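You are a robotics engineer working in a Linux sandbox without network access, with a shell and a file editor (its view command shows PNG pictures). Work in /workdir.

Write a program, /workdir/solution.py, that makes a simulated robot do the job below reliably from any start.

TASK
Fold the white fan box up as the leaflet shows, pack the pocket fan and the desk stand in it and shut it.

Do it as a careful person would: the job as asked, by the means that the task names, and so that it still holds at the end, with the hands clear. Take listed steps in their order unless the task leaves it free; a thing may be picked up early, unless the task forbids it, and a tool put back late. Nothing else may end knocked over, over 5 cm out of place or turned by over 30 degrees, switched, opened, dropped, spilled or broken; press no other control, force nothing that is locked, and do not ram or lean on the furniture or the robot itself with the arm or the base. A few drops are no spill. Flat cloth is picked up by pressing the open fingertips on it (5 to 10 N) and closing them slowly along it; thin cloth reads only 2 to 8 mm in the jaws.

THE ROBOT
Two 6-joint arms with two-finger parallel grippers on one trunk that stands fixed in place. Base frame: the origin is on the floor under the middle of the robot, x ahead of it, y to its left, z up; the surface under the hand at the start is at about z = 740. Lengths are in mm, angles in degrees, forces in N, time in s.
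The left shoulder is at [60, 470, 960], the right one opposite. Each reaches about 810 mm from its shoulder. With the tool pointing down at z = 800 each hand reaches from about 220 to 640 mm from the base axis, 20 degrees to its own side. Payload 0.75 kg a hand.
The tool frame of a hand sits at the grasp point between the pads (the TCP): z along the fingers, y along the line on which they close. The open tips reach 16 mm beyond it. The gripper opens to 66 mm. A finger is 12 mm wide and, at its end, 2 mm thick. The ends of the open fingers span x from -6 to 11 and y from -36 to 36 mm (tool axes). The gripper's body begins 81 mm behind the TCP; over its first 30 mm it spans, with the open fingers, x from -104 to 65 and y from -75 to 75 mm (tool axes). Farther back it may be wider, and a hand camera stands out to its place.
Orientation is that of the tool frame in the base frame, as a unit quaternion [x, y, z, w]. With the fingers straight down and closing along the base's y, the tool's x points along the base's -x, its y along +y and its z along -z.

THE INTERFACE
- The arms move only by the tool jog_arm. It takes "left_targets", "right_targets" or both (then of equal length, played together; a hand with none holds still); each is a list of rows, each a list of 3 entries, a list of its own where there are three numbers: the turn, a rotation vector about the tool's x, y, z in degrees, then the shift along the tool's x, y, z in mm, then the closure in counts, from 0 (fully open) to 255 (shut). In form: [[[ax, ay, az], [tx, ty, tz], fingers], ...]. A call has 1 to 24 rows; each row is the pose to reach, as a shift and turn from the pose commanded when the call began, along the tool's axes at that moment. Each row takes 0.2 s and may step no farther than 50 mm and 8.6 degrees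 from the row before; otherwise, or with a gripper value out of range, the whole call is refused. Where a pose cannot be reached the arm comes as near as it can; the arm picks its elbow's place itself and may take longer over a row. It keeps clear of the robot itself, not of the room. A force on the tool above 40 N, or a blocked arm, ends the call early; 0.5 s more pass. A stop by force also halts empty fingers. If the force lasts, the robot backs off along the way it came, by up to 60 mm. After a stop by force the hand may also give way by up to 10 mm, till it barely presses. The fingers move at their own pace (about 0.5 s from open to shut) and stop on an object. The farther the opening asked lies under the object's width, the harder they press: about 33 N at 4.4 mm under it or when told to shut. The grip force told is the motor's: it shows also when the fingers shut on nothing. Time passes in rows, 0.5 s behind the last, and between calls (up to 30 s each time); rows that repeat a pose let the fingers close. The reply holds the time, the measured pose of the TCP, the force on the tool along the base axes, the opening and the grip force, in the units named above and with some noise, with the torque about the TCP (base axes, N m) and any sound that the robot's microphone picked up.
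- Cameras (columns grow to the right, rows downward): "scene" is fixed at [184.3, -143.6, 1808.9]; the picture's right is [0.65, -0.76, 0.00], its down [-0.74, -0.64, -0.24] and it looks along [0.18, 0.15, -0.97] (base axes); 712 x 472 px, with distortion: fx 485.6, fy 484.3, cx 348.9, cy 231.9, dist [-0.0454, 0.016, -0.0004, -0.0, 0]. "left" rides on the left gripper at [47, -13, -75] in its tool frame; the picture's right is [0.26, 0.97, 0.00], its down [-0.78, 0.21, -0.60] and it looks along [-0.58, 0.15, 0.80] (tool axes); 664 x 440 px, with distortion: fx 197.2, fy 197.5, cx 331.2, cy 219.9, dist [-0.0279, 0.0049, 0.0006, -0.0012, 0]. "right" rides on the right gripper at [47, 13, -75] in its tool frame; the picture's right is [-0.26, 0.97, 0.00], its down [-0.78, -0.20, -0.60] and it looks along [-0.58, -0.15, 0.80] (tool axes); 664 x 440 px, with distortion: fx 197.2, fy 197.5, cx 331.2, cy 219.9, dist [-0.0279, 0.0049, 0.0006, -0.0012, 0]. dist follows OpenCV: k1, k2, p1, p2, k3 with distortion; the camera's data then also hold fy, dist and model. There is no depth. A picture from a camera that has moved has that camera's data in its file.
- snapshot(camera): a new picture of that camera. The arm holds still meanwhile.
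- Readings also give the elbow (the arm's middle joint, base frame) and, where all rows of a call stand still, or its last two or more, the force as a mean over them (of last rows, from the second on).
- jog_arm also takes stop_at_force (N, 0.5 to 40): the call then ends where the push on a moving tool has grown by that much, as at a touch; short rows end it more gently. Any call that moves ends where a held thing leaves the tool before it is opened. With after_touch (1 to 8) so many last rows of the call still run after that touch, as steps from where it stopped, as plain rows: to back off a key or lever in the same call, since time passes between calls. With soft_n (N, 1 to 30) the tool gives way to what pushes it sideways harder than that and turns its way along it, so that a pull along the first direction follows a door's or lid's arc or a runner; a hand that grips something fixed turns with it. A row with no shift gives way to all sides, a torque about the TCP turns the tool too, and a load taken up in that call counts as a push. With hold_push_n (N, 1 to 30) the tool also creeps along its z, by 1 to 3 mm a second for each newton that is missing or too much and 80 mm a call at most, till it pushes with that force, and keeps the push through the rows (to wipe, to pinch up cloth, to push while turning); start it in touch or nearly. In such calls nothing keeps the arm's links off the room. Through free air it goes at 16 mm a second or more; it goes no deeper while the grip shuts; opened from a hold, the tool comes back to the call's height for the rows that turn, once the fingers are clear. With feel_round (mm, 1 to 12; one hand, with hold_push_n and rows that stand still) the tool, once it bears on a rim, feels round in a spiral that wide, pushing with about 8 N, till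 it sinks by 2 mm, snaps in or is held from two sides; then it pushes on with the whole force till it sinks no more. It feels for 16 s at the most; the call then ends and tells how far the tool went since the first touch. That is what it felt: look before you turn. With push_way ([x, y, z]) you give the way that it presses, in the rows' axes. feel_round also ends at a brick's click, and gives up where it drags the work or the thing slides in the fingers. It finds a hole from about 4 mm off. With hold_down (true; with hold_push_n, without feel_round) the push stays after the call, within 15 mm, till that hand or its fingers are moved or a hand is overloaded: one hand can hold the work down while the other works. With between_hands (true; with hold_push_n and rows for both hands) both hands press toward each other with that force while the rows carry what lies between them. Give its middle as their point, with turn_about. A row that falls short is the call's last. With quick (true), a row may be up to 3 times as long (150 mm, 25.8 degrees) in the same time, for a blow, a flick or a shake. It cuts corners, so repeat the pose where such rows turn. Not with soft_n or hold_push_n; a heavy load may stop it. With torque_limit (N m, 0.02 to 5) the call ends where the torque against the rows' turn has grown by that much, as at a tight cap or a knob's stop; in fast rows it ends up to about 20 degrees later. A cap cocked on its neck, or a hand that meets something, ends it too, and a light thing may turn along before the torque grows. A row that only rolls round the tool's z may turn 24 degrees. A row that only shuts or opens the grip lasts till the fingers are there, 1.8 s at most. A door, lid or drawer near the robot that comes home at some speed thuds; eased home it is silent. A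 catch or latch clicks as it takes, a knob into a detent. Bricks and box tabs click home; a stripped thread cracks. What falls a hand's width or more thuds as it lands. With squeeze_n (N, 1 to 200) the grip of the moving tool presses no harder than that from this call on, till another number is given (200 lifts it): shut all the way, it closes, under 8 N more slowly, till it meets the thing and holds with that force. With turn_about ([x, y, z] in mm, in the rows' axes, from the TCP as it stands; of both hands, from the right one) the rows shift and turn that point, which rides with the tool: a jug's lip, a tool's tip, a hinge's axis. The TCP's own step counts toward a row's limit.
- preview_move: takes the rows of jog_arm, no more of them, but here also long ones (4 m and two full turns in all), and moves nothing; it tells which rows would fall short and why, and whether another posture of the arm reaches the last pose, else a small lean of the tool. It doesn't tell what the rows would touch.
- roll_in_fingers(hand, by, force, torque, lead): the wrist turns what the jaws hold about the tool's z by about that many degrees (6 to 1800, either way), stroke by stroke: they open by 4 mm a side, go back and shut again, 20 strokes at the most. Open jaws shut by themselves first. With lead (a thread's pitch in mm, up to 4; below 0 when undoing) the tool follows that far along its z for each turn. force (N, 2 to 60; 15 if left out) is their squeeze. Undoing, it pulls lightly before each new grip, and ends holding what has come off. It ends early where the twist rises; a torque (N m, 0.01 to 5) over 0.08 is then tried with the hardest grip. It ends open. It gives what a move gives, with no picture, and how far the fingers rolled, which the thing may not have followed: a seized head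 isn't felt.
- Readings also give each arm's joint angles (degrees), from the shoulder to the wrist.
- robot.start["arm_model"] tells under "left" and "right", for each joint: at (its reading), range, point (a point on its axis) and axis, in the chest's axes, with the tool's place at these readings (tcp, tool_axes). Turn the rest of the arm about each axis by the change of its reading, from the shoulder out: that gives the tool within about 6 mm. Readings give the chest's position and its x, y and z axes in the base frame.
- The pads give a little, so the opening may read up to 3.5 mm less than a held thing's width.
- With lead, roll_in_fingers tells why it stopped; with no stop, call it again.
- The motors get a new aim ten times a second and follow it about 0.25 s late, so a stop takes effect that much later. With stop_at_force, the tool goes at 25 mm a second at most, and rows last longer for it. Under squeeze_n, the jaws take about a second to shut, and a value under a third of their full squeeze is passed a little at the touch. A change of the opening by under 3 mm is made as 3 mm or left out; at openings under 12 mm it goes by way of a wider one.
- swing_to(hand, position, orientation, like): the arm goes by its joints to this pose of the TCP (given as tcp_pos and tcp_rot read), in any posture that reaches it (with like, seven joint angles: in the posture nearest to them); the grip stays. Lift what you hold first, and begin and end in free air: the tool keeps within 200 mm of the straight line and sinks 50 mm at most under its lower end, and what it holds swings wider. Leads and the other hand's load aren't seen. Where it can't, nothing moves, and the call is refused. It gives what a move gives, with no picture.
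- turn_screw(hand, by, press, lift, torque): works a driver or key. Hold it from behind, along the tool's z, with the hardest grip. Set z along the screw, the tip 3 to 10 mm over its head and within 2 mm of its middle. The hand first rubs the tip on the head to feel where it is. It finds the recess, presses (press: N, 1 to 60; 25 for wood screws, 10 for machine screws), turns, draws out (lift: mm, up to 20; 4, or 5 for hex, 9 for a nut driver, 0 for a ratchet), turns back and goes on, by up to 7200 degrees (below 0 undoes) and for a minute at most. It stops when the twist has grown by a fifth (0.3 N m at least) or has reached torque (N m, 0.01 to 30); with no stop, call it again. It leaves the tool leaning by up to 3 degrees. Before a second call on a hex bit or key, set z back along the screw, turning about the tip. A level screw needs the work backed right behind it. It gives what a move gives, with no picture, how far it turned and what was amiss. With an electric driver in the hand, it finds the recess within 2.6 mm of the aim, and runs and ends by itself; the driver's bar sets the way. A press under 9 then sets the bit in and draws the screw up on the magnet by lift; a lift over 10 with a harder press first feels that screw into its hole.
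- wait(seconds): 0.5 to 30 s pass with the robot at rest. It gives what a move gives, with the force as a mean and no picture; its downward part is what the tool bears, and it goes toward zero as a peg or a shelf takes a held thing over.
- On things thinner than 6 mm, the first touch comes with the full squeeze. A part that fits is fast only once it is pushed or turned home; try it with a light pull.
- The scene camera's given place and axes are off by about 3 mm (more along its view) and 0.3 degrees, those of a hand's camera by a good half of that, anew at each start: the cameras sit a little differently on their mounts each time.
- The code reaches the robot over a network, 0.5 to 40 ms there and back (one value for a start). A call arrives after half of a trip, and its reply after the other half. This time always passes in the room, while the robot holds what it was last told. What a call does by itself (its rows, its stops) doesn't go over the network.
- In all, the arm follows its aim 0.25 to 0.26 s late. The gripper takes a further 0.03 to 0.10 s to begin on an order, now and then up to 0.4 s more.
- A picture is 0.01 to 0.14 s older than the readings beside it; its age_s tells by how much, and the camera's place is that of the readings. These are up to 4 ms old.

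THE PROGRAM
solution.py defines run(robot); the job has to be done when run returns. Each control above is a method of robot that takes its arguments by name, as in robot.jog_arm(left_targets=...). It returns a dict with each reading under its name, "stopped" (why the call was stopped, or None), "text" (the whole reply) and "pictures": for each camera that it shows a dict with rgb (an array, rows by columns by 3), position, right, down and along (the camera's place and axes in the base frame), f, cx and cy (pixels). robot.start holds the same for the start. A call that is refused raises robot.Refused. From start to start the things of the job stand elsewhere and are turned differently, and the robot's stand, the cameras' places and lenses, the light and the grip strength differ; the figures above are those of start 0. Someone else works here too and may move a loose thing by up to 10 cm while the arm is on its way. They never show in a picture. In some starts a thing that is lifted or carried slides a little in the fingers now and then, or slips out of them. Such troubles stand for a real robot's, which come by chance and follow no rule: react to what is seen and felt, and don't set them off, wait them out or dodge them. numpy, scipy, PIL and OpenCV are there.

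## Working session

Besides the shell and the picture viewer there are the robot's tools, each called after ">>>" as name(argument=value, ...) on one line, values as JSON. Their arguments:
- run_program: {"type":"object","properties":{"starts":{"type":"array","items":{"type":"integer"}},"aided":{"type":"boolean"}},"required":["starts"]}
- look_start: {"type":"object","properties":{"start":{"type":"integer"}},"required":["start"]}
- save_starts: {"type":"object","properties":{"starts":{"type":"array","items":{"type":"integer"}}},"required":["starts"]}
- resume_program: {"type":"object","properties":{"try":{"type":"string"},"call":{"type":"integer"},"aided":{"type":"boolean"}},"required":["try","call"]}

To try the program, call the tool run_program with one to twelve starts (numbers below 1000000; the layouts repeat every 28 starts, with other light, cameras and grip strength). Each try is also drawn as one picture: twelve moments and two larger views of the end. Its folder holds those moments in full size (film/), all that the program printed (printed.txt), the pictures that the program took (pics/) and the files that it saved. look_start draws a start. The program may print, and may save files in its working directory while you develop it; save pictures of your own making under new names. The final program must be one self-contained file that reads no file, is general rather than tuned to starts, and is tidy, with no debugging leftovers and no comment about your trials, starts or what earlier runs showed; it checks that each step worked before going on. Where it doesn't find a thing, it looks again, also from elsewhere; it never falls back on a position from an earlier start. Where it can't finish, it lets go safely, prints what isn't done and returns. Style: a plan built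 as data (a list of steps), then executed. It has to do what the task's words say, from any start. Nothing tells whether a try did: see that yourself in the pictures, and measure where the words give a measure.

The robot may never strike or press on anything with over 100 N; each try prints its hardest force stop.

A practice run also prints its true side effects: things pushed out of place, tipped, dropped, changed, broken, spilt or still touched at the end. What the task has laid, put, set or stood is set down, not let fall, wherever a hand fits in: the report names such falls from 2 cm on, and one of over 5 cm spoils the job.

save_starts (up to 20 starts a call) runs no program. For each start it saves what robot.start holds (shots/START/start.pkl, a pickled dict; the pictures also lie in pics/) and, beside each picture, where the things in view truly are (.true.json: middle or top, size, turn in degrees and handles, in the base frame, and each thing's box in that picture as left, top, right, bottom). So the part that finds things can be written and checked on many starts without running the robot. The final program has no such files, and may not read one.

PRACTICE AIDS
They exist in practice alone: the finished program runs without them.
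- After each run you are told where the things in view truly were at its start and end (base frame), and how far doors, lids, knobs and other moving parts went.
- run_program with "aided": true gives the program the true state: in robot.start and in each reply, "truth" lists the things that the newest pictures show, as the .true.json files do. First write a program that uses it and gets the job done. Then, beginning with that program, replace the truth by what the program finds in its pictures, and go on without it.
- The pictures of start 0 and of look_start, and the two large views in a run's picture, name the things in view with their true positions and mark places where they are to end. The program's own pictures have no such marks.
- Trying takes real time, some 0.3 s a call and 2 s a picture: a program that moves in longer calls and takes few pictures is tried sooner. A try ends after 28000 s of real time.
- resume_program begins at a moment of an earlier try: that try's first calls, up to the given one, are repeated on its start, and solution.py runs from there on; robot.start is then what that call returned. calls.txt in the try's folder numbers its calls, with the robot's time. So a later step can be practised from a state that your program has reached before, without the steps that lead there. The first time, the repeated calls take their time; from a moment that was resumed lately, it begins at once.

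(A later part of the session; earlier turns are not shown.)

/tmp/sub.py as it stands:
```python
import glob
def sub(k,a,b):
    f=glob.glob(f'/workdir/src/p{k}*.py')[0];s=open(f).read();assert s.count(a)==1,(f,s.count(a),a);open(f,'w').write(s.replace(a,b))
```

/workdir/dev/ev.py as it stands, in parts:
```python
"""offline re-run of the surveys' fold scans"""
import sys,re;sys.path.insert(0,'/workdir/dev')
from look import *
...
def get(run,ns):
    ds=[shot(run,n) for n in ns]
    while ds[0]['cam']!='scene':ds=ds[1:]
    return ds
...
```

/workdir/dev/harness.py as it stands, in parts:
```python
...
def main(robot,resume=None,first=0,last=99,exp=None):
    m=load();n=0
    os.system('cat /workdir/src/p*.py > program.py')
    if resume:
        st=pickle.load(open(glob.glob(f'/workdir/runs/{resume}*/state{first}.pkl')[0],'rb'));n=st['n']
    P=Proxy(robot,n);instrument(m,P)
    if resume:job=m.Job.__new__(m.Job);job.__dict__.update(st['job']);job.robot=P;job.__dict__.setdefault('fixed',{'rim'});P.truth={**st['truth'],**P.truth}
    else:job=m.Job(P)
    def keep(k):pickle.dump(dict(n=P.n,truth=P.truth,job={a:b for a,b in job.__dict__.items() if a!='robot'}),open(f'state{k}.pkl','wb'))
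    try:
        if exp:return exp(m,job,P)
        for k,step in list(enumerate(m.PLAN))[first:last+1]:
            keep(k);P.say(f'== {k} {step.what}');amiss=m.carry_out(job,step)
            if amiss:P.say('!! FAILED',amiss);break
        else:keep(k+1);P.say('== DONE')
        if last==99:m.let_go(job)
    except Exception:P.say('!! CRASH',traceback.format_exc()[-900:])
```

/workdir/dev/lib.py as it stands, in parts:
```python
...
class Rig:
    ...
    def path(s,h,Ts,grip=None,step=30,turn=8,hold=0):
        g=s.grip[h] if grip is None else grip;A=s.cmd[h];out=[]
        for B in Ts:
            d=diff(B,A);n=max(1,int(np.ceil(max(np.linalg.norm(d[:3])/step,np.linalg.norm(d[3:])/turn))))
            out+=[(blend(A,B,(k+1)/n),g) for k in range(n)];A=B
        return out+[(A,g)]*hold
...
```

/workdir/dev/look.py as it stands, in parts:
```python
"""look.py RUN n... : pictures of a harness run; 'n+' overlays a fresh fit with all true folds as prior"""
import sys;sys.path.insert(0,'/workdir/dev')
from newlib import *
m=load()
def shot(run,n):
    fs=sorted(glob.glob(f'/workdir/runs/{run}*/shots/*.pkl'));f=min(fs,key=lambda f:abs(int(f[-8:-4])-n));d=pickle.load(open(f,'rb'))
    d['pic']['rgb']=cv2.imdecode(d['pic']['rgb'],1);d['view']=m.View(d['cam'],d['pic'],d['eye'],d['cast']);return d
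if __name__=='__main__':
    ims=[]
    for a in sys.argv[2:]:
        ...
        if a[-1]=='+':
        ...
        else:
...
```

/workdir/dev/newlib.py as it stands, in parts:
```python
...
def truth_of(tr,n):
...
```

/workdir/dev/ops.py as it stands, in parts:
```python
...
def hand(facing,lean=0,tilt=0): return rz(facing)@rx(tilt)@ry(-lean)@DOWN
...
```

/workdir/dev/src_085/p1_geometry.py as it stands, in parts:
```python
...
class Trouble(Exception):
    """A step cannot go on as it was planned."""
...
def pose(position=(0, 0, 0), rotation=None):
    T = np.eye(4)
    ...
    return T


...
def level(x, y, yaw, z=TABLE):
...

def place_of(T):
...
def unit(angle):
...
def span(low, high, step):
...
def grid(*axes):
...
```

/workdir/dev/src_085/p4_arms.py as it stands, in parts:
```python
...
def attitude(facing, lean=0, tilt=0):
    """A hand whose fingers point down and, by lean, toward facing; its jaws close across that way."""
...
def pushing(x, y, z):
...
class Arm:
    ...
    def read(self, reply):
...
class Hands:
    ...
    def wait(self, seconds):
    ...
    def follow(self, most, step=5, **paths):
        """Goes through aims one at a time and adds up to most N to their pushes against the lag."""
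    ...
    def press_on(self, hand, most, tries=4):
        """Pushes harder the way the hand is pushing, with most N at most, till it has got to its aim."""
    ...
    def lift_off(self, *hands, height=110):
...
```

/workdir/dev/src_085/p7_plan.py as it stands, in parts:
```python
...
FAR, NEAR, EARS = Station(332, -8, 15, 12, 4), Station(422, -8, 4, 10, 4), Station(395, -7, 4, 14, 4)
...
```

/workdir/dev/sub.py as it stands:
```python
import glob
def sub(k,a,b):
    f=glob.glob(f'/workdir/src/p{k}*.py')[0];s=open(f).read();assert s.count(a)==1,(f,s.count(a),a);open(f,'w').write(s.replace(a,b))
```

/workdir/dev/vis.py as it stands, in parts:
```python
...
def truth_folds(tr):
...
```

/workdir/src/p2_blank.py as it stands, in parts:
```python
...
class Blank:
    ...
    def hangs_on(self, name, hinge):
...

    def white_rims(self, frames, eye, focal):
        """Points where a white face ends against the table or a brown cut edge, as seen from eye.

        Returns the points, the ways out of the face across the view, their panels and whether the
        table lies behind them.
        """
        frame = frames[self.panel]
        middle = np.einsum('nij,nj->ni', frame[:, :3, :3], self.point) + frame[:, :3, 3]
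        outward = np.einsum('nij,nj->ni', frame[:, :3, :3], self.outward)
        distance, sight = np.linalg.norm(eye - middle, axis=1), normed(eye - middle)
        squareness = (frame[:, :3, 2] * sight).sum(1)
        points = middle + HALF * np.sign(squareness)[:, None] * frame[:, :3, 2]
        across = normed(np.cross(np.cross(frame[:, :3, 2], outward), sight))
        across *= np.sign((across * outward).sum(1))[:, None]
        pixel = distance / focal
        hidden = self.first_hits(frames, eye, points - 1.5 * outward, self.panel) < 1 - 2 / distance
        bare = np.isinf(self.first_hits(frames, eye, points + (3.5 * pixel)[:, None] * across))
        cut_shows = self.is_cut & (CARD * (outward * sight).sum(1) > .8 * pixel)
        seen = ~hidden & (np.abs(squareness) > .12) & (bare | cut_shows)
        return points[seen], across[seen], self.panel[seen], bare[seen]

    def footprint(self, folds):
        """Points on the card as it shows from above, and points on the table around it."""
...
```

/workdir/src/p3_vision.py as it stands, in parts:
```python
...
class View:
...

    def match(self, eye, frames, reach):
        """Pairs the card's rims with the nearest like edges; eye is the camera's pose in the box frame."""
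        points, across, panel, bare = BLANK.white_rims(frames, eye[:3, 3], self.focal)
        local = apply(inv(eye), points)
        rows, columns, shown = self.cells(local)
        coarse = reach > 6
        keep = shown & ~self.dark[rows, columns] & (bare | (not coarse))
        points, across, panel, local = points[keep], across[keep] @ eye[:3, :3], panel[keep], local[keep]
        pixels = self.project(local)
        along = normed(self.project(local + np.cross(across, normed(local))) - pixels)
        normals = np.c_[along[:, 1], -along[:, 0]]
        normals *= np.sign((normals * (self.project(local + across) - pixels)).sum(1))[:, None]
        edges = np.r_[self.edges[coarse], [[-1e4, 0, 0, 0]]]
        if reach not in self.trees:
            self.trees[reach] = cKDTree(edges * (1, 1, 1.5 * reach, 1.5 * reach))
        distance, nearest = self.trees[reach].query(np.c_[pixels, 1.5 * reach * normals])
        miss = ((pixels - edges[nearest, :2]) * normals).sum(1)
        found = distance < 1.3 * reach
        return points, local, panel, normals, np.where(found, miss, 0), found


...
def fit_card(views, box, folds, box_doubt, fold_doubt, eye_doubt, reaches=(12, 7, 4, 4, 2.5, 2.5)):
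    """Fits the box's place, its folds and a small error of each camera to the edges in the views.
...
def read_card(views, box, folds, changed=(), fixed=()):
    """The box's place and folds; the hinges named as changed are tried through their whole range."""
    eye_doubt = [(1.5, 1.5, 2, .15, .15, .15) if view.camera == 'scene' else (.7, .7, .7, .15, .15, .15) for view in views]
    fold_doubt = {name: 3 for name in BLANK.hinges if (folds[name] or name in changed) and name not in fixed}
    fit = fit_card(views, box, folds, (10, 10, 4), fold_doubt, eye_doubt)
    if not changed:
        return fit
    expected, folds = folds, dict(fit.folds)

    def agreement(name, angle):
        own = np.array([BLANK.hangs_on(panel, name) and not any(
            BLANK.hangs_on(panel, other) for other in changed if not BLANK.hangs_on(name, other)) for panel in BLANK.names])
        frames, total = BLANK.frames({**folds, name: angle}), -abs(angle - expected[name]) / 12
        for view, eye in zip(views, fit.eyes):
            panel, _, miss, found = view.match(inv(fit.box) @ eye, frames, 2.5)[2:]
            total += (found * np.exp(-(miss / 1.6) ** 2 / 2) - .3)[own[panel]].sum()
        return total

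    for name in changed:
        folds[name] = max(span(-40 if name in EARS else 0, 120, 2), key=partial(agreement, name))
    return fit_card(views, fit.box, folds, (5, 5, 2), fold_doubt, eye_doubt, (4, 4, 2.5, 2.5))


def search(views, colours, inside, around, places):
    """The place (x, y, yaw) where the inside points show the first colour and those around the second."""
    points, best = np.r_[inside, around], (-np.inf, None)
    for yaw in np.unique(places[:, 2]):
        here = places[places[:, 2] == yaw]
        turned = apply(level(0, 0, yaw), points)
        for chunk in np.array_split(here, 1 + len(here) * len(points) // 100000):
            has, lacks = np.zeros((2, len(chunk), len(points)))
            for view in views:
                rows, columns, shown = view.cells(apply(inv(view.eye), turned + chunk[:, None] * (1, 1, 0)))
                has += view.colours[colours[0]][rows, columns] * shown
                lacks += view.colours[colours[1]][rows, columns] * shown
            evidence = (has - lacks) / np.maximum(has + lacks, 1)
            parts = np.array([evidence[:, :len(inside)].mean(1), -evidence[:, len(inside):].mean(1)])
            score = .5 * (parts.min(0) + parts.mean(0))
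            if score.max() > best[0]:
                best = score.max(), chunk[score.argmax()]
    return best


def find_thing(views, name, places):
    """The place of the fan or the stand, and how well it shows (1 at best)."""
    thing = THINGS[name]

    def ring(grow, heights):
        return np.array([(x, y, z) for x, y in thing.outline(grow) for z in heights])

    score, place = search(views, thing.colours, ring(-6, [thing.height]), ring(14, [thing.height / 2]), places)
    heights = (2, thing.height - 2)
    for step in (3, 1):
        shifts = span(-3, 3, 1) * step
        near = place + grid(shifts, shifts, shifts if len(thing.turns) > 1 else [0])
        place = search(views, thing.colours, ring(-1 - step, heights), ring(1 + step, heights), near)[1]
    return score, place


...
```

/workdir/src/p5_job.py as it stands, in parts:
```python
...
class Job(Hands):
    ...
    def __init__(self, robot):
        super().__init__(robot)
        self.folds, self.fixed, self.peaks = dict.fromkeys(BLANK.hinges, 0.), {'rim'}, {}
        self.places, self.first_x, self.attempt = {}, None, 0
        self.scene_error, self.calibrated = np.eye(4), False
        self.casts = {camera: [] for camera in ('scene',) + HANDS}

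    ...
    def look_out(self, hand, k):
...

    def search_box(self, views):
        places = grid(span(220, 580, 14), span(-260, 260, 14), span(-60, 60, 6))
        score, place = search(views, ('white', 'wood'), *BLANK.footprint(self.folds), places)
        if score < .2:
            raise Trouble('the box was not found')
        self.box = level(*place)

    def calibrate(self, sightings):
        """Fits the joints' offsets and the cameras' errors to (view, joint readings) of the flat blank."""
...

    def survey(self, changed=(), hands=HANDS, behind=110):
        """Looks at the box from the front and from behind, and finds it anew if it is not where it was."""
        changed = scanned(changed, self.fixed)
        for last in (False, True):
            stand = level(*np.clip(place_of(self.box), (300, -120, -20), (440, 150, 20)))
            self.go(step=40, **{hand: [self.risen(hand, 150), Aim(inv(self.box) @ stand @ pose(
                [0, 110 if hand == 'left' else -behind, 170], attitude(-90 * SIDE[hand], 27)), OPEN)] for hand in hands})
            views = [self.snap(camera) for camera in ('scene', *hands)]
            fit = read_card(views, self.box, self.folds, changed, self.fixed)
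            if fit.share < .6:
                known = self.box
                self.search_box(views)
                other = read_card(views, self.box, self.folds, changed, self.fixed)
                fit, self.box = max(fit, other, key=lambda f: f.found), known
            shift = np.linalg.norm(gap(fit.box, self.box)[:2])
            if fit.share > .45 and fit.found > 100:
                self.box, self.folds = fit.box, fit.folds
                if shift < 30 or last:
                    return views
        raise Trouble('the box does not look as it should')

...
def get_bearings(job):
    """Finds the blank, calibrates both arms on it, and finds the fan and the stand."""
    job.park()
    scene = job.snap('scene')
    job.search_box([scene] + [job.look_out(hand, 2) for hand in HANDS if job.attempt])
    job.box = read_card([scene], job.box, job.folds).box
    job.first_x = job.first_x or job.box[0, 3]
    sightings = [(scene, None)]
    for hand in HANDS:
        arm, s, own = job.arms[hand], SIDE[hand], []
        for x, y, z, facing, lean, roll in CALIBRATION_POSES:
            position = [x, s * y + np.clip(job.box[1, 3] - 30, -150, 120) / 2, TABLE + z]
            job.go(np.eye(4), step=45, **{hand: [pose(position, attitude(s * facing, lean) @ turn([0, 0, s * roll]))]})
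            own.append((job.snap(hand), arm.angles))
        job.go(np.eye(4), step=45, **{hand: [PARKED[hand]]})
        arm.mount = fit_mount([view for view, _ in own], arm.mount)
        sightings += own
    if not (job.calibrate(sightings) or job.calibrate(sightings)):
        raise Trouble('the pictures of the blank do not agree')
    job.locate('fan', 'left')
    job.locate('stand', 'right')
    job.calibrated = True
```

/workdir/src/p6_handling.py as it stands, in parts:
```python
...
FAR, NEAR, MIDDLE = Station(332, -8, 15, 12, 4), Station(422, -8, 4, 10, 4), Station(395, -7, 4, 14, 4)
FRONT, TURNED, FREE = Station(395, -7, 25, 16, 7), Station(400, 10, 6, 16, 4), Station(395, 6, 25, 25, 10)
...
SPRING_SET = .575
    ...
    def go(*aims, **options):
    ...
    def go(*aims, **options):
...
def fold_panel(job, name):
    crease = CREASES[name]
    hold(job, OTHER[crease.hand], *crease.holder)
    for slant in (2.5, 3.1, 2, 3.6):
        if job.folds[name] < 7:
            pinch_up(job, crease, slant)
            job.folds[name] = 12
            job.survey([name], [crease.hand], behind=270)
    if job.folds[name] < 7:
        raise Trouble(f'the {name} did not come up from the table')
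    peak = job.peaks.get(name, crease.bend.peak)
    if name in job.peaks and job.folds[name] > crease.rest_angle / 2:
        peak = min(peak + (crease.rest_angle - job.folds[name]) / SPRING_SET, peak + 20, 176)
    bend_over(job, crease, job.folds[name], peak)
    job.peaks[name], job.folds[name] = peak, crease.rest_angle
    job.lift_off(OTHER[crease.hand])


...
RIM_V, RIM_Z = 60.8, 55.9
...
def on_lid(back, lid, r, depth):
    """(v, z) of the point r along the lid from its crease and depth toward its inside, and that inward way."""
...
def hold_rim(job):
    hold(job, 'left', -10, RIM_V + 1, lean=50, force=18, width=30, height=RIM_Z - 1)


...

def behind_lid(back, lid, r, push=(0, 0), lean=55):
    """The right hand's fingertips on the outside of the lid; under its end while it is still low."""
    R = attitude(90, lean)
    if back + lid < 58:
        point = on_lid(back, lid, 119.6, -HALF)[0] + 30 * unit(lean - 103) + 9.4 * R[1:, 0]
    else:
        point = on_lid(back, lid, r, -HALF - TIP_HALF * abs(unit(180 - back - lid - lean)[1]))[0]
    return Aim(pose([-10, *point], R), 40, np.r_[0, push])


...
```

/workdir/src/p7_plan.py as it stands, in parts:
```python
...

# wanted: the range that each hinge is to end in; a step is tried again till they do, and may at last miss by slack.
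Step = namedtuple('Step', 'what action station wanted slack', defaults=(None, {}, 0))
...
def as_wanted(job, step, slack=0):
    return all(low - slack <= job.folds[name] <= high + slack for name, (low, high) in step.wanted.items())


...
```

```bash
cd /workdir; cat > /tmp/e.py <<'E'
import sys;sys.path.insert(0,'/workdir/dev')
from sub import sub
f='/workdir/src/p6_handling.py';s=open(f).read();a=s.index('def behind_lid')
s=s[:a]+'''def behind_lid(back, lid, push=(0, 0), lean=55):
    """The right hand's fingertips on the outside of the lid; under its end while it is still low."""
    R = attitude(90, lean)
    if back + lid < 58:
        point = on_lid(back, lid, 119.6, -HALF)[0] + 30 * unit(lean - 103) + 9.4 * R[1:, 0]
    else:
        point = on_lid(back, lid, 82, -HALF - TIP_HALF * abs(unit(180 - back - lid - lean)[1]))[0]
    return Aim(pose([-10, *point], R), 40, np.r_[0, push])


def before_flap(opening, flap, force=0, off=0, lean=45):
    """The left hand's fingertips on the flap of a lid that stands open by an angle."""
    way = opening - flap
    out = HALF + 1 + off + TIP_HALF * abs(unit(way + lean)[1])
    point = on_lid(90, 90 - opening, 118.2, 0)[0] + 30 * unit(way) + out * unit(way + 90)
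    return Aim(pose([-10, *point], attitude(-90, lean)), 40, np.array([0, -force, 0]))


def tip_lid_over(job, opening):
    """Pushes the back wall up and the lid over, till a push from above keeps it so without the left hand."""
    back, lid = job.folds['back'], job.folds['lid']
    hold_rim(job)
    start = behind_lid(back, lid).pose
    job.go(right=[Aim(pose([0, v, z]) @ start, 40) for v, z in ((-70, max(180 - start[2, 3], 0)), (-70, 0), (-12, 0))])
    job.go(step=10, right=[behind_lid(a, lid, 2.5 * unit(90 - a - lid)) for a in np.linspace(back, 90, 9)])
    job.follow(4, 8, right=[behind_lid(90, a, 4.5 * unit(-a)) for a in np.linspace(max(lid, 8), 90 - opening, 6)])
    job.go(rest=1, left=[pushing(0, 0, -18)], right=[pushing(0, 1.5, -6)])
    job.press_on('right', 11)


def tuck_flap(job, opening):
    """Bends the flap in with the left hand and lowers the lid till the flap is behind the front wall."""
    def left_at(v, z):
        return pose([-10, v, z], attitude(-90, 50))

    flap = job.folds['flap']
    job.go(step=12, left=[pushing(0, 0, -force) for force in (12, 7, 3, 0)] + [
        left_at(75, 68), left_at(105, 95), left_at(105, 135), before_flap(opening, flap, off=18)])
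    stages = [(opening, bent) for bent in (flap, 70, 82, 94, 104, 112)] + [(32, 114), (28, 113), (24, 111), (20, 109), (16, 107)]
    forces = [np.clip(6 * (bent - flap), 0, 260) / 28 * unit(bent - opening)[1] for opening, bent in stages]
    job.follow(7, left=[before_flap(*stage, force) for stage, force in zip(stages, forces)],
               right=[behind_lid(90, 90 - stage[0], (1.5 + .7 * force, -5)) for stage, force in zip(stages, forces)])
    job.go(step=5, left=[pushing(0, 0, 0), left_at(75, 70), left_at(110, 100)], right=[pushing(0, 0, -5)])


def shut_lid(job, opening=36):
    if job.folds['back'] + job.folds['lid'] < 150:
        tip_lid_over(job, opening)
        tuck_flap(job, opening)
    else:
        job.go(right=[behind_lid(90, 50)])
    job.go(step=4, right=[behind_lid(90, 92, (0, -7), 45)])
    job.go(rest=3, right=[pushing(0, 0, -15)])
    job.lift_off('right', height=150)
    job.folds.update(back=89, lid=93)
    job.wait(5)
'''
open(f,'w').write(s)
sub(6,"force=18, width=30, height=RIM_Z - 1)\n","force=22, width=30, height=RIM_Z - 1)\n    job.go(left=[pushing(0, -3, -22)])\n")
sub(6,"peak = min(peak + (crease.rest_angle - job.folds[name]) / SPRING_SET, peak + 20, 176)","peak = min(peak + np.clip((crease.rest_angle - job.folds[name]) / SPRING_SET, 0, 20), 176)")
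# survey with other folds
sub(5,'''            if fit.share < .6:
                known = self.box
                self.search_box(views)
                other = read_card(views, self.box, self.folds, changed, self.fixed)
                fit, self.box = max(fit, other, key=lambda f: f.found), known
''','''            for part in (1, .5, 0) if changed else (1,):
                if fit.share < .6:
                    folds = {**self.folds, **{name: part * self.folds[name] + (1 - part) * self.seen[name] for name in changed}}
                    other = read_card(views, search_box(views, folds), folds, changed, self.fixed)
                    fit = max(fit, other, key=lambda f: f.found * f.share)
''')
sub(5,"self.box, self.folds = fit.box, fit.folds\n","self.box, self.folds, self.seen = fit.box, fit.folds, dict(fit.folds)\n")
sub(5,'''    def search_box(self, views):
        places = grid(span(220, 580, 14), span(-260, 260, 14), span(-60, 60, 6))
        score, place = search(views, ('white', 'wood'), *BLANK.footprint(self.folds), places)
        if score < .2:
            raise Trouble('the box was not found')
        self.box = level(*place)

''','')
sub(3,'''def find_thing(''','''def search_box(views, folds):
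    places = grid(span(220, 580, 14), span(-260, 260, 14), span(-60, 60, 6))
    return level(*search(views, ('white', 'wood'), *BLANK.footprint(folds), places)[1])


def find_thing(''')
sub(5,'''    job.search_box([scene] + [job.look_out(hand, 2) for hand in HANDS if job.attempt])
    job.box = read_card([scene], job.box, job.folds).box
''','''    rough = search_box([scene] + [job.look_out(hand, 2) for hand in HANDS if job.attempt], job.folds)
    fit = read_card([scene], rough, job.folds)
    if fit.found < 50:
        raise Trouble('the blank was not found')
    job.box = fit.box
''')
sub(5,"        self.places, self.first_x, self.attempt = {}, None, 0\n","        self.seen, self.places, self.first_x, self.attempt = dict(self.folds), {}, None, 0\n")
f='/workdir/src/p7_plan.py';s=open(f).read();a=s.index('# wanted:');b=s.index('TRIES')
s=s[:a]+'''# wanted: the least angle that each hinge is to keep; a step is tried again till they do, and may at last miss by slack.
Step = namedtuple('Step', 'what action station wanted slack', defaults=(None, {}, 0))


def hinge_step(what, action, station, name, least, slack, **options):
    return Step(what.format(name), partial(action, name=name, **options), station, {name: least}, slack)


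PLAN = [
    Step('find the blank, the fan and the stand', get_bearings),
    Step('make room for the blank', make_room),
    hinge_step('fold the {} up', fold_panel, FAR, 'far side', 85, 4),
    hinge_step('fold the {} up', fold_panel, NEAR, 'near side', 85, 4),
    *[hinge_step('fold the {} in', fold_ear, MIDDLE, name, 78, 6, peak=150) for name in EARS[:2]],
    *[hinge_step('fold the {} in', fold_ear, MIDDLE, name, 85, 5, peak=159) for name in EARS[2:]],
    *[hinge_step('square the {}', square_side, FRONT, name, 84, 3) for name in ('far side', 'near side')],
    hinge_step('lift the {} wall', fold_panel, FRONT, 'inner', 22, 4),
    Step('fold the front wall up', raise_front, FRONT, {'front': 35}, 5),
    Step('crease the inner wall', crease_inner, FRONT, {'front': 35, 'inner': 46}, 6),
    Step('roll the inner wall over till its tabs click', roll_front, FRONT, {'front': 85, 'rim': 85, 'inner': 85}),
    hinge_step('fold the {} in', fold_panel, FRONT, 'far wing', 89, 3),
    hinge_step('fold the {} in', fold_panel, TURNED, 'near wing', 89, 3),
    hinge_step('crease the {}', fold_panel, FREE, 'flap', 46, 6),
    Step('pack the fan', pack_fan, FREE),
    Step('pack the stand', partial(pack, name='stand')),
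    Step('lift the back wall', raise_back, FREE, {'back': 16}, 4),
    Step('shut the lid', shut_lid, FREE, {'back': 80, 'lid': 84})]
'''+s[b:]
open(f,'w').write(s)
sub(7,"all(low - slack <= job.folds[name] <= high + slack for name, (low, high) in step.wanted.items())","all(job.folds[name] >= least - slack for name, least in step.wanted.items())")
E
python3 /tmp/e.py; sed -i "s/job.__dict__.setdefault('fixed',{'rim'});/job.__dict__.setdefault('seen',dict(job.folds));/" dev/harness.py
cat > /tmp/t.py <<'E'
import sys;sys.path.insert(0,'/workdir/dev')
from ev import *
def trial(run,ns,upd,seen,ch):
    ds=get(run,ns);d=ds[0];views=[x['view'] for x in ds];tf=truth_folds(ds[-1]['truth']);F={**d['folds'],**upd};fixed={'front','rim','inner'}
    t=time.time();fit=m.read_card(views,d['box'],F,ch,fixed);tb=truth_of(ds[-1]['truth'],'white fan box')
    def pr(tag,fit):print(run,ns[-1],tag,m.place_of(fit.box)-tb,[f'{c}={fit.folds[c]:.0f}/{tf[c]:.0f}' for c in ch],fit.found,round(fit.share,2),f'{time.time()-t:.0f}s')
    pr('first',fit)
    for part in (1,.5,0):
        G={**F,**{n:part*F[n]+(1-part)*seen[n] for n in ch}}
        pr(part,m.read_card(views,m.search_box(views,G),G,ch,fixed))
trial('085_start3',[782,783,784],dict(back=89,lid=93),dict(back=26,lid=0),['back','lid'])
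trial('085_start3',[749,750,751],dict(back=89,lid=93),dict(back=26,lid=0),['back','lid'])
trial('084',[792,793,794],dict(back=89,lid=93),dict(back=26,lid=0),['back','lid'])
E
ulimit -v 2500000; export OMP_NUM_THREADS=1; timeout 500 python3 /tmp/t.py
```

```text
085_start3 784 first [  27.  -126.9   -0.5] ['back=48/41', 'lid=107/14'] 66 0.11 2s
085_start3 784 1 [ 86.5 100.2  15.6] ['back=31/41', 'lid=119/14'] 25 0.04 4s
085_start3 784 0.5 [ 17.3 -91.5  -0.3] ['back=42/41', 'lid=73/14'] 144 0.22 7s
085_start3 784 0 [ 7.7 -1.9 -0.5] ['back=38/41', 'lid=18/14'] 281 0.55 10s
085_start3 751 first [ 7.5 -2.1  0.7] ['back=94/28', 'lid=84/0'] 403 0.63 2s
085_start3 751 1 [-78.1 -59.8  57.2] ['back=58/28', 'lid=76/0'] 26 0.05 4s
085_start3 751 0.5 [-63.9 -82.8 -63. ] ['back=85/28', 'lid=13/0'] 66 0.1 7s
085_start3 751 0 [ 7.4 -2.1  0.6] ['back=94/28', 'lid=84/0'] 409 0.63 10s
084 794 first [-0.   3.7  0.3] ['back=84/88', 'lid=92/95'] 469 0.81 2s
084 794 1 [-0.   3.7  0.3] ['back=84/88', 'lid=92/95'] 469 0.81 4s
084 794 0.5 [-17.6   6.7   0.2] ['back=37/88', 'lid=119/95'] 195 0.29 7s
084 794 0 [ 34.1  71.2 -44. ] ['back=33/88', 'lid=20/95'] 79 0.11 10s
```

```bash
cd /workdir; cat > /tmp/e.py <<'E'
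import sys;sys.path.insert(0,'/workdir/dev')
from sub import sub
f='/workdir/src/p3_vision.py';s=open(f).read();a=s.index('    expected, folds = folds, dict(fit.folds)');b=s.index('def search(')
s=s[:a]+'''
    def agreement(angles, hinge, others):
        """How well the panels on a hinge show, less those on the other hinges; the rest counts where it shows."""
        on, off = (np.array([any(BLANK.hangs_on(panel, h) for h in hinges) for panel in BLANK.names]) for hinges in ([hinge], others))
        frames, total = BLANK.frames(angles), -sum(abs(angles[name] - folds[name]) for name in changed) / 12
        for view, eye in zip(views, fit.eyes):
            panel, _, miss, found = view.match(inv(fit.box) @ eye, frames, 2.5)[2:]
            total += (found * np.exp(-(miss / 1.6) ** 2 / 2) - .3 * on[panel])[~off[panel]].sum()
        return total

    def likely(angles, hinge):
        trials = [{**angles, hinge: angle} for angle in span(-40 if hinge in EARS else 0, 120, 2)]
        scores = np.array([agreement(trial, hinge, changed[changed.index(hinge) + 1:]) for trial in trials])
        return [trials[k] for k in np.argsort(-scores) if scores[k] == scores[max(k - 3, 0):k + 4].max()]

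    readings = likely(fit.folds, changed[0])[:3]
    for hinge in changed[1:]:
        readings = [likely(angles, hinge)[0] for angles in readings]
    best = max(readings, key=lambda angles: agreement(angles, changed[0], []))
    return fit_card(views, fit.box, best, (5, 5, 2), fold_doubt, eye_doubt, (4, 4, 2.5, 2.5))


'''+s[b:]
open(f,'w').write(s)
E
python3 /tmp/e.py; ulimit -v 2500000; export OMP_NUM_THREADS=1; (timeout 500 python3 /tmp/t.py > /tmp/t.out 2>&1 &); timeout 570 python3 dev/ev.py '08[1-5]'; cat /tmp/t.out
```

```text
081_start21 196 near side prior 88 got 116 true 86 n583 s0.83
081_start21 196 near front ear prior 1 got 4 true -9 n583 s0.83
081_start21 196 near back ear prior 1 got 2 true -9 n583 s0.83
082_start21 518 inner prior 92 got 1 true 87 n677 s0.83
082_start21 522 inner prior 8 got 9 true 87 n656 s0.81
082_start21 568 inner prior 121 got 69 true 86 n567 s0.84
083_start21 634 near wing prior 97 got 120 true 100 n665 s0.83
083_start21 638 near wing prior 120 got 120 true 100 n660 s0.84
083_start21 659 near wing prior 97 got 114 true 100 n660 s0.81
084_start21 586 near wing prior 97 got 118 true 98 n675 s0.84
085_start16 681 back prior 25 got 6 true -0 n766 s0.90
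085_start3 149 near side prior 88 got 112 true 86 n666 s0.85
085_start3 149 near front ear prior 0 got 7 true -11 n666 s0.85
085_start3 149 near back ear prior 1 got 1 true -11 n666 s0.85
085_start3 784 back prior 89 got 118 true 41 n113 s0.17
085_start3 784 lid prior 93 got 94 true 14 n113 s0.17
085_start3 797 back prior 89 got 118 true 41 n134 s0.19
085_start3 797 lid prior 93 got 96 true 14 n134 s0.19
085_start3 810 back prior 89 got 119 true 41 n140 s0.20
085_start3 810 lid prior 93 got 96 true 14 n140 s0.20
085_start3 823 back prior 89 got 118 true 41 n127 s0.19
085_start3 823 lid prior 93 got 100 true 14 n127 s0.19
085_start5 76 far back ear prior -0 got -40 true 0 n347 s0.76
Fs:21 0.5+-0.6  Ffe:24 -0.1+-0.7  Fbe:23 -0.3+-0.5  Ns:12 -0.1+-0.5  Nfe:15 -0.4+-0.7  Nbe:16 -0.4+-0.4  inner:18 -0.6+-0.8  front:14 0.1+-1.8  Fw:8 -0.0+-0.5  Nw:8 -0.1+-0.4  flap:12 -0.4+-2.0  back:6 -0.5+-1.9  lid:1 -3.0+-0.0  
336s
085_start3 784 first [  25.7 -127.8   -0.3] ['back=118/41', 'lid=92/14'] 124 0.18 3s
085_start3 784 1 [84.8 99.7 14.2] ['back=102/41', 'lid=92/14'] 12 0.02 7s
085_start3 784 0.5 [ 17.3 -91.5  -0.3] ['back=42/41', 'lid=73/14'] 144 0.22 11s
085_start3 784 0 [ 7.7 -1.9 -0.5] ['back=38/41', 'lid=18/14'] 281 0.55 15s
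085_start3 751 first [ 8.2 -3.2  0.7] ['back=96/28', 'lid=96/0'] 425 0.6 3s
085_start3 751 1 [-78.1 -60.3  57.2] ['back=118/28', 'lid=108/0'] 68 0.11 7s
085_start3 751 0.5 [-64.2 -83.  -63.1] ['back=88/28', 'lid=10/0'] 66 0.09 11s
085_start3 751 0 [ 7.  -3.6 -0. ] ['back=26/28', 'lid=4/0'] 623 0.73 16s
084 794 first [-0.1  3.4  0.3] ['back=85/88', 'lid=92/95'] 466 0.81 3s
084 794 1 [-0.2  3.3  0.3] ['back=85/88', 'lid=92/95'] 463 0.81 7s
084 794 0.5 [-25.3   1.2   0.1] ['back=85/88', 'lid=104/95'] 314 0.49 11s
084 794 0 [ 33.2  70.1 -43.9] ['back=34/88', 'lid=20/95'] 91 0.12 15s
```

```bash
cd /workdir; cat > /tmp/e.py <<'E'
import sys;sys.path.insert(0,'/workdir/dev')
from sub import sub
sub(3,'''less those on the other hinges; the rest counts where it shows."""
        on, off = (np.array([any(BLANK.hangs_on(panel, h) for h in hinges) for panel in BLANK.names]) for hinges in ([hinge], others))
''','''less those on the other hinges."""
        own = np.array([BLANK.hangs_on(name, hinge) and not any(BLANK.hangs_on(name, other) for other in others)
                        for name in BLANK.names])
''')
sub(3,"- .3 * on[panel])[~off[panel]].sum()","- .3)[own[panel]].sum()")
sub(3,"readings = likely(fit.folds, changed[0])[:3]","readings = likely(fit.folds, changed[0])[:4] + [fit.folds]")
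E
python3 /tmp/e.py; ulimit -v 2500000; export OMP_NUM_THREADS=1; (timeout 500 python3 /tmp/t.py > /tmp/t.out 2>&1 &); timeout 570 python3 dev/ev.py '08[1-5]' | grep -v "085_start3 [78]"; cat /tmp/t.out
```

```text
082_start21 518 inner prior 92 got 1 true 87 n669 s0.83
082_start21 522 inner prior 8 got 8 true 87 n614 s0.80
082_start21 568 inner prior 121 got 32 true 86 n566 s0.80
085_start16 681 back prior 25 got 7 true -0 n754 s0.90
085_start16 703 back prior 1 got -8 true -0 n358 s0.40
085_start3 149 near back ear prior 1 got 2 true -11 n682 s0.89
Fs:21 0.5+-0.6  Ffe:24 -0.1+-0.7  Fbe:24 -0.1+-0.5  Ns:14 -0.1+-0.5  Nfe:17 -0.3+-0.7  Nbe:17 -0.3+-0.4  inner:18 -0.6+-0.9  front:14 0.1+-1.6  Fw:8 0.0+-0.4  Nw:12 -0.1+-0.3  flap:12 -0.4+-2.1  back:5 -1.1+-1.4  lid:1 -3.1+-0.0  
483s
085_start3 784 first [  26.1 -127.5   -0.4] ['back=111/41', 'lid=95/14'] 117 0.17 5s
085_start3 784 1 [84.8 99.7 14.2] ['back=102/41', 'lid=92/14'] 12 0.02 10s
085_start3 784 0.5 [ 16.6 -93.4  -0.3] ['back=56/41', 'lid=124/14'] 129 0.17 16s
085_start3 784 0 [ 7.7 -2.6 -0.5] ['back=40/41', 'lid=16/14'] 285 0.55 21s
085_start3 751 first [ 7.1 -2.4  0.7] ['back=88/28', 'lid=90/0'] 412 0.61 4s
085_start3 751 1 [-78.1 -60.3  57.2] ['back=118/28', 'lid=108/0'] 68 0.11 9s
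085_start3 751 0.5 [-64. -83. -63.] ['back=56/28', 'lid=50/0'] 67 0.1 13s
085_start3 751 0 [ 7.  -3.6 -0. ] ['back=26/28', 'lid=4/0'] 623 0.73 19s
084 794 first [-0.1  3.6  0.3] ['back=85/88', 'lid=92/95'] 465 0.81 5s
084 794 1 [-0.1  3.7  0.3] ['back=85/88', 'lid=92/95'] 464 0.81 10s
084 794 0.5 [-18.6   3.1   0.1] ['back=85/88', 'lid=92/95'] 323 0.5 16s
084 794 0 [ 34.1  71.2 -44. ] ['back=33/88', 'lid=20/95'] 79 0.11 22s
```

```bash
cd /workdir; cat > /tmp/e.py <<'E'
import sys;sys.path.insert(0,'/workdir/dev')
from sub import sub
sub(2,"def white_rims(self, frames, eye, focal):","def white_rims(self, frames, eye, focal, panels):")
sub(2,'''Points where a white face ends against''','''Points where a white face of the chosen panels ends against''')
sub(2,'''        frame = frames[self.panel]
        middle = np.einsum('nij,nj->ni', frame[:, :3, :3], self.point) + frame[:, :3, 3]
        outward = np.einsum('nij,nj->ni', frame[:, :3, :3], self.outward)
''','''        chosen = panels[self.panel]
        panel, frame = self.panel[chosen], frames[self.panel[chosen]]
        middle = np.einsum('nij,nj->ni', frame[:, :3, :3], self.point[chosen]) + frame[:, :3, 3]
        outward = np.einsum('nij,nj->ni', frame[:, :3, :3], self.outward[chosen])
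''')
sub(2,"points - 1.5 * outward, self.panel)","points - 1.5 * outward, panel)")
sub(2,"cut_shows = self.is_cut &","cut_shows = self.is_cut[chosen] &")
sub(2,"across[seen], self.panel[seen], bare","across[seen], panel[seen], bare")
sub(3,"def match(self, eye, frames, reach):","def match(self, eye, frames, reach, panels=np.full(len(BLANK.names), True)):")
sub(3,"BLANK.white_rims(frames, eye[:3, 3], self.focal)","BLANK.white_rims(frames, eye[:3, 3], self.focal, panels)")
sub(3,'''            panel, _, miss, found = view.match(inv(fit.box) @ eye, frames, 2.5)[2:]
            total += (found * np.exp(-(miss / 1.6) ** 2 / 2) - .3)[own[panel]].sum()
''','''            miss, found = view.match(inv(fit.box) @ eye, frames, 2.5, own)[4:]
            total += (found * np.exp(-(miss / 1.6) ** 2 / 2) - .3).sum()
''')
sub(3,"readings = likely(fit.folds, changed[0])[:4] + [fit.folds]","readings = likely(fit.folds, changed[0])[:3]")
sub(5,'''            fit = read_card(views, self.box, self.folds, changed, self.fixed)
            for part in (1, .5, 0) if changed else (1,):
                if fit.share < .6:
                    folds = {**self.folds, **{name: part * self.folds[name] + (1 - part) * self.seen[name] for name in changed}}
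                    other = read_card(views, search_box(views, folds), folds, changed, self.fixed)
                    fit = max(fit, other, key=lambda f: f.found * f.share)
''','''            fit = self.best_reading(views, changed)
''')
sub(5,'''    def survey(self''','''    def best_reading(self, views, changed):
        """Reads the views as expected; if that fits badly, also with less of the last change and the box elsewhere."""
        fits = []
        for moved in (False, True):
            for part in (1, .5, 0) if changed else (1,):
                folds = {**self.folds, **{name: part * self.folds[name] + (1 - part) * self.seen[name] for name in changed}}
                fits.append(read_card(views, search_box(views, folds) if moved else self.box, folds, changed, self.fixed))
                if fits[-1].share > .75:
                    return fits[-1]
        return max(fits, key=lambda fit: fit.found * fit.share)

    def survey(self''')
E
python3 /tmp/e.py; dev/go "resume='085_start3',first=20"
```

```text
085_start3 751
```

>>> resume_program(try="085_start3", call=751, aided=true)

```text
start 3: the program ran to its end; ended at 1446 s after 144 calls; force stops 1, the hardest at 40 N; side effects: none; picture: runs/086_start3/film.png
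truly, at the start (base frame, mm): white fan box middle [313.0, -4.0, 741.0], turned 173.0 degrees; pocket fan middle [412.0, 351.0, 751.0], turned -97.0 degrees; white fan box inside top [313.0, -5.0, 743.0], turned 173.0 degrees; desk stand middle [410.0, -344.0, 748.0], turned -180.0 degrees; white fan box inner wall middle [331.0, 145.0, 741.0], turned to -0.0 degrees (shut 90.0, open 0.0); white fan box back wall middle [302.0, -94.0, 741.0], turned to -0.0 degrees (shut 90.0, open 0.0); white fan box wall top middle [328.0, 116.0, 741.0], turned to -0.0 degrees (shut 90.0, open 0.0); white fan box lid middle [291.0, -179.0, 741.0], turned to -0.0 degrees (shut 90.0, open 0.0); white fan box left front ear middle [476.0, 67.0, 741.0], turned to -0.0 degrees (shut 90.0, open 0.0); white fan box front wall middle [324.0, 86.0, 741.0], turned to -0.0 degrees (shut 90.0, open 0.0); white fan box left back ear middle [454.0, -112.0, 741.0], turned to 0.0 degrees (shut 90.0, open 0.0); white fan box left lid wing middle [432.0, -199.0, 741.0], turned to 0.0 degrees (shut 90.0, open 0.0); white fan box lid flap middle [282.0, -259.0, 741.0], turned to -0.0 degrees (shut 90.0, open 0.0); white fan box left side middle [465.0, -22.0, 741.0], turned to 0.0 degrees (shut 90.0, open 0.0); leaflet middle [662.0, -98.0, 873.0], turned -91.0 degrees
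truly, at the end (base frame, mm): white fan box middle [406.0, 51.0, 741.0], turned -164.0 degrees; pocket fan middle [437.0, 36.0, 754.0], turned 15.0 degrees; white fan box inside top [407.0, 49.0, 743.0], turned -164.0 degrees; desk stand middle [323.0, 20.0, 751.0], turned 177.0 degrees; white fan box wall top middle [389.0, 109.0, 794.0], turned to 92.4 degrees (shut 90.0, open 0.0); white fan box front wall middle [388.0, 112.0, 768.0], turned to 89.5 degrees (shut 90.0, open 0.0); white fan box inner wall middle [390.0, 106.0, 768.0], turned to 86.8 degrees (shut 90.0, open 0.0); white fan box right lid wing middle [309.0, -39.0, 836.0], turned to 101.5 degrees (shut 90.0, open 0.0); white fan box lid middle [428.0, -24.0, 839.0], turned to 56.9 degrees (shut 90.0, open 0.0); white fan box lid flap middle [421.0, 0.0, 916.0], turned to -2.3 degrees (shut 90.0, open 0.0); white fan box right back ear middle [330.0, -35.0, 767.0], turned to 88.4 degrees (shut 90.0, open 0.0); white fan box right side middle [285.0, 16.0, 768.0], turned to 91.4 degrees (shut 90.0, open 0.0); white fan box left side middle [527.0, 85.0, 768.0], turned to 91.4 degrees (shut 90.0, open 0.0); white fan box back wall middle [428.0, -27.0, 762.0], turned to 51.8 degrees (shut 90.0, open 0.0)
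truly, parts that move: white fan box inner wall turns from 90 (shut) to 0 (open) degrees: -0 at the start, -0.2 to 109.7 on the way, 86.8 at the end; white fan box back wall turns from 90 (shut) to 0 (open) degrees: -0 at the start, -0 to 90.5 on the way, 51.8 at the end; white fan box wall top turns from 90 (shut) to 0 (open) degrees: -0 at the start, -0.2 to 97.4 on the way, 92.4 at the end; white fan box lid turns from 90 (shut) to 0 (open) degrees: -0 at the start, -0.4 to 96.6 on the way, 56.9 at the end; white fan box left front ear turns from 90 (shut) to 0 (open) degrees: -0 at the start, -34.6 to 151.8 on the way, 89.6 at the end; white fan box front wall turns from 90 (shut) to 0 (open) degrees: -0 at the start, -1.9 to 90.5 on the way, 89.5 at the end; white fan box left back ear turns from 90 (shut) to 0 (open) degrees: 0 at the start, -34.5 to 150.1 on the way, 88.5 at the end; white fan box left lid wing turns from 90 (shut) to 0 (open) degrees: 0 at the start, 0 to 172 on the way, 102.9 at the end
```

```bash
cd /workdir; dev/v 086 | tail -22; dev/v 086 752 784 | grep -v ">>" | sed -E 's/ (fan|stand)@\[[^]]*\][-0-9]*( tilt[0-9]+)?//g' | cut -c1-190
```

```text
## runs/086_start3
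751 == 20 shut the lid
789 sv n173 s0.27 err 7.4,1.9,0.3 rim=90/94 inner=90/85 back*=45/51 lid*=123/51 flap=42/20 Ffe=84/90 Fbe=80/87 Fw=106/102 Nw=82/94
793 sv n183 s0.22 err 7.4,-1.9,0.4 rim=90/94 inner=90/85 back*=44/51 lid*=122/51 flap=42/20 Ffe=84/90 Fbe=84/87 Fw=107/102 Nfe=83/90 Nw=80/94
806 sv n335 s0.54 err 7.4,4.0,-0.3 rim=90/94 inner=90/85 back*=45/51 lid*=51/50 flap=42/20 Ffe=84/90 Fbe=77/87 Nfe=83/90 Nw=83/94
810 sv n355 s0.57 err 7.2,3.0,-0.3 rim=90/94 inner=90/85 back*=45/51 lid*=51/50 flap=43/20 Ffe=84/90 Fbe=74/87 Nfe=83/90 Nw=91/94
822 sv n159 s0.26 err 7.3,-2.1,0.2 flap=42/20 Ffe=84/90 Fbe=75/87 Nfe=83/90 Nw=90/94
862 sv n324 s0.52 err 5.9,6.3,0.4 rim=90/94 inner=90/85 back*=46/52 lid*=52/57 flap=41/-2 Ffe=84/90 Fbe=72/88 Nfe=83/90 Nbe=81/88 Nw=92/102
866 sv n356 s0.56 err 5.5,5.7,0.3 rim=90/94 inner=90/85 back*=45/52 lid*=53/57 flap=40/-2 Ffe=84/90 Fbe=71/88 Fw=98/103 Nfe=83/90 Nbe=82/88 Nw=95/102
878 sv n27 s0.04 err 7.1,-1.2,-0.0 inner=90/87 lid=53/57 flap=40/-2 Ffe=84/90 Fbe=70/88 Fw=98/103 Nfe=83/90 Nbe=82/88 Nw=94/102
885 >> stopped in row 18 (right hand): the force on the tool passed its limit at 40 N (the readings are from after the stop); the commanded pose is now the measured one
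885 !! trouble tip_lid_over:499 stopped in row 18 (right hand): the force on the tool passed its limit at 40 N (the readings are from after the stop); the commanded pose is now the measured one
890 !! FAILED stopped in row 18 (right hand): the force on the tool passed its limit at 40 N (the readings are from after the stop); the commanded pose is now the measured one
## runs/086_start3
752 . hold:9 l:-10.5,60.1,168.5 e-0.5,1.5,-0.3 w66 p0,0,0 F1,0,3 | 389,28,741,6 inner=85 back=28 rim=94 Ffe=90 front=90 Fbe=87 Fw=102 flap=52 Fs=90 Nfe=90 Nw=94 Ns=90 Nbe=86
753 glance left 397.5,27.5,6.2 d 1.8,2.9,0.2 n106 s0.53 err 8.5,-0.5,0.2
754 . hold:11 l:-10.8,58.7,84.5 e-0.8,0.1,0.7 w30 p0,0,0 F1,-1,3 | 389,28,741,6
755 . hold:12 l:-10.4,57.6,59.3 e-0.4,-1.0,0.6 w30 p0,0,-22 F-1,0,24 | 389,28,742,6
756 . hold_rim:448 l:-13.6,55.7,59.0 e-3.6,-2.9,0.3 w30 p0,-3,-22 F-3,2,22 | 389,28,741,6
757 . tip_lid_over:498 r:-12.3,-214.2,50.7 e-2.3,-0.6,-2.0 w40 p0,0,0 F-6,-1,4 | 389,28,741,6
758 . tip_lid_over:499 r:-8.4,-63.8,136.8 e1.6,-0.2,0.4 w40 p-0,2,-0 F-7,-5,2 | 389,34,743,6 tilt1 back=85 lid=7 Nbe=89
759 . tip_lid_over:500 r:-10.6,-55.8,135.5 e-0.6,0.5,-0.5 w40 p-0,4,-1 F-6,-6,2 | 389,34,743,6 tilt1 back=88
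760 . tip_lid_over:500 r:-8.0,-44.0,132.9 e2.0,-1.4,-0.6 w40 p0,4,-1 F-6,-6,2 | 389,34,743,6 tilt1 back=90 lid=11 Fbe=90
761 . tip_lid_over:500 r:-8.1,-32.0,127.2 e1.9,-2.4,-1.6 w40 p-0,4,-2 F-6,-6,3 | 389,34,743,6 tilt1 lid=20
762 . tip_lid_over:500 r:-7.4,-20.9,122.0 e2.6,-3.3,0.2 w40 p-1,5,-2 F-5,-7,3 | 389,35,743,6 tilt1 lid=29
763 . tip_lid_over:500 r:-8.0,-11.2,114.6 e2.1,-3.3,0.6 w40 p-2,5,-2 F-5,-7,5 | 389,35,742,6 tilt1 lid=38
764 . tip_lid_over:500 r:-9.4,-1.7,103.8 e0.6,-2.1,-1.1 w40 p-2,6,-3 F-3,-7,6 | 388,35,742,6 lid=50
765 . tip_lid_over:501 l:-14.6,55.9,55.2 e-4.6,-2.7,-3.6 w30 p0,0,-18 F1,-4,17 r:-10.4,-1.8,99.2 e-0.3,-2.3,-5.7 w40 p-0,2,-6 F-5,-4,6 | 388,35,741,6 lid=53
766 . tip_lid_over:502 r:-10.2,-1.6,99.3 e-0.1,-2.1,-5.6 w40 p-0,1,-4 F-6,-5,4 | 388,35,742,6
767 . tip_lid_over:502 r:-9.8,-0.9,100.1 e0.2,-1.4,-4.8 w40 p-0,0,-1 F-5,-6,3 | 388,35,742,6
768 . tip_lid_over:502 r:-9.0,-0.5,101.2 e1.0,-1.0,-3.7 w40 p-0,0,-0 F-8,-6,2 | 388,35,742,6
769 . tuck_flap:511 l:-10.0,67.3,140.7 e-0.0,1.0,2.3 w40 p0,0,0 F-4,5,2 | 389,37,741,6 lid=51
770 . tuck_flap:515 l:-8.9,62.3,124.1 e1.1,0.5,3.1 w40 p0,0,0 F-4,5,3 r:-8.0,0.6,102.2 e2.1,0.2,-2.7 w40 p-0,2,-5 F1,0,4 | 389,38,741,6 flap=58
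771 . tuck_flap:515 l:-8.4,57.8,111.9 e1.6,-0.5,2.2 w40 p-0,-2,-1 F-4,7,4 r:-8.4,0.8,101.4 e1.7,0.3,-3.5 w40 p-1,3,-4 F-1,-1,2 | 389,37,741,6 lid=54 flap=77
772 . tuck_flap:515 l:-8.0,54.2,106.0 e2.0,0.1,2.1 w40 p-1,-5,-2 F-5,10,5 r:-8.8,0.4,100.8 e1.2,-0.1,-4.2 w40 p-1,5,-3 F-2,-5,2 | 390,37,741,6 back=86 lid=59 flap=82
773 . tuck_flap:515 l:-7.4,50.7,102.2 e2.6,0.3,2.0 w40 p-1,-8,-2 F-5,11,3 r:-8.3,0.4,101.5 e1.7,-0.0,-3.4 w40 p-1,7,-2 F-3,-6,2 | 391,34,741,6 back=83 lid=63
774 . tuck_flap:515 l:-8.1,47.2,98.9 e2.0,0.4,1.3 w40 p-2,-9,-3 F-4,8,4 r:-9.3,1.3,102.2 e0.8,0.9,-2.8 w40 p-2,7,-1 F-2,-3,2 | 391,28,741,7 lid=65
775 . tuck_flap:515 l:-8.8,42.9,96.2 e1.2,-0.7,0.3 w40 p-3,-9,-3 F-5,10,3 r:-9.8,2.8,103.0 e0.3,2.3,-1.9 w40 p-2,7,-0 F-1,-4,1 | 392,22,741,7 lid=66 flap=77
776 . tuck_flap:515 l:-15.0,40.8,90.5 e-5.0,-4.9,2.6 w40 p-3,-9,-3 F1,1,4 r:-18.4,12.0,104.9 e-8.3,8.3,4.3 w40 p-2,7,1 F-7,-5,2 | 387,11,741,8 back=87 flap=70
777 . tuck_flap:515 l:-15.8,43.1,81.2 e-5.8,-5.4,0.8 w40 p-2,-8,-4 F0,-0,4 r:-15.0,12.5,97.6 e-5.0,5.9,1.6 w40 p0,4,-1 F-7,-5,2 | 387,10,741,8 lid=72 flap=67
778 . tuck_flap:515 l:-15.7,47.2,72.9 e-5.8,-4.0,0.1 w40 p0,-6,-4 F0,-0,5 r:-11.6,11.7,92.1 e-1.6,2.5,0.8 w40 p2,3,-1 F-6,-6,3 | 387,10,741,8 back=88 lid=75 flap=62
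779 . tuck_flap:515 l:-12.8,51.1,64.3 e-2.8,-2.3,-0.6 w40 p2,-5,-4 F1,-0,4 r:-9.6,12.9,86.4 e0.4,1.5,0.1 w40 p2,2,-1 F-6,-5,3 | 387,10,741,8 lid=77
780 . tuck_flap:515 l:-9.7,53.4,57.3 e0.3,-1.7,0.5 w40 p3,-4,-4 F1,0,4 r:-8.8,13.1,80.6 e1.2,-0.4,-0.7 w40 p2,1,-1 F-6,-5,4 | 388,10,741,7 lid=79
781 . tuck_flap:517 l:-11.3,107.4,103.2 e-1.2,-2.6,3.2 w40 p0,0,0 F4,-4,-5 r:-8.9,13.2,77.4 e1.1,-0.2,-3.9 w40 p0,0,-5 F-0,0,4 | 388,10,741,7 flap=53
782 . shut_lid:526 r:-6.1,17.3,62.8 e3.9,-0.7,6.3 w40 p0,0,-7 F-8,-9,17 | 389,13,741,7 back=90 lid=87 flap=15
783 . shut_lid:527 r:-5.9,17.5,60.6 e4.1,-0.5,4.1 w40 p0,0,-15 F-6,-6,22 | 389,13,741,7 lid=89 flap=-4
784 . shut_lid:528 r:-10.5,18.3,152.7 e-0.5,0.3,2.7 w40 p0,0,0 F-0,-0,-4 | 389,14,741,7 back=78 lid=57 flap=17
```

```bash
cd /workdir
sed -i 's/RIM_V + 1, lean=50/RIM_V + 3, lean=50/' src/p6_handling.py; dev/go "last=19"
```

```text
(no output)
```

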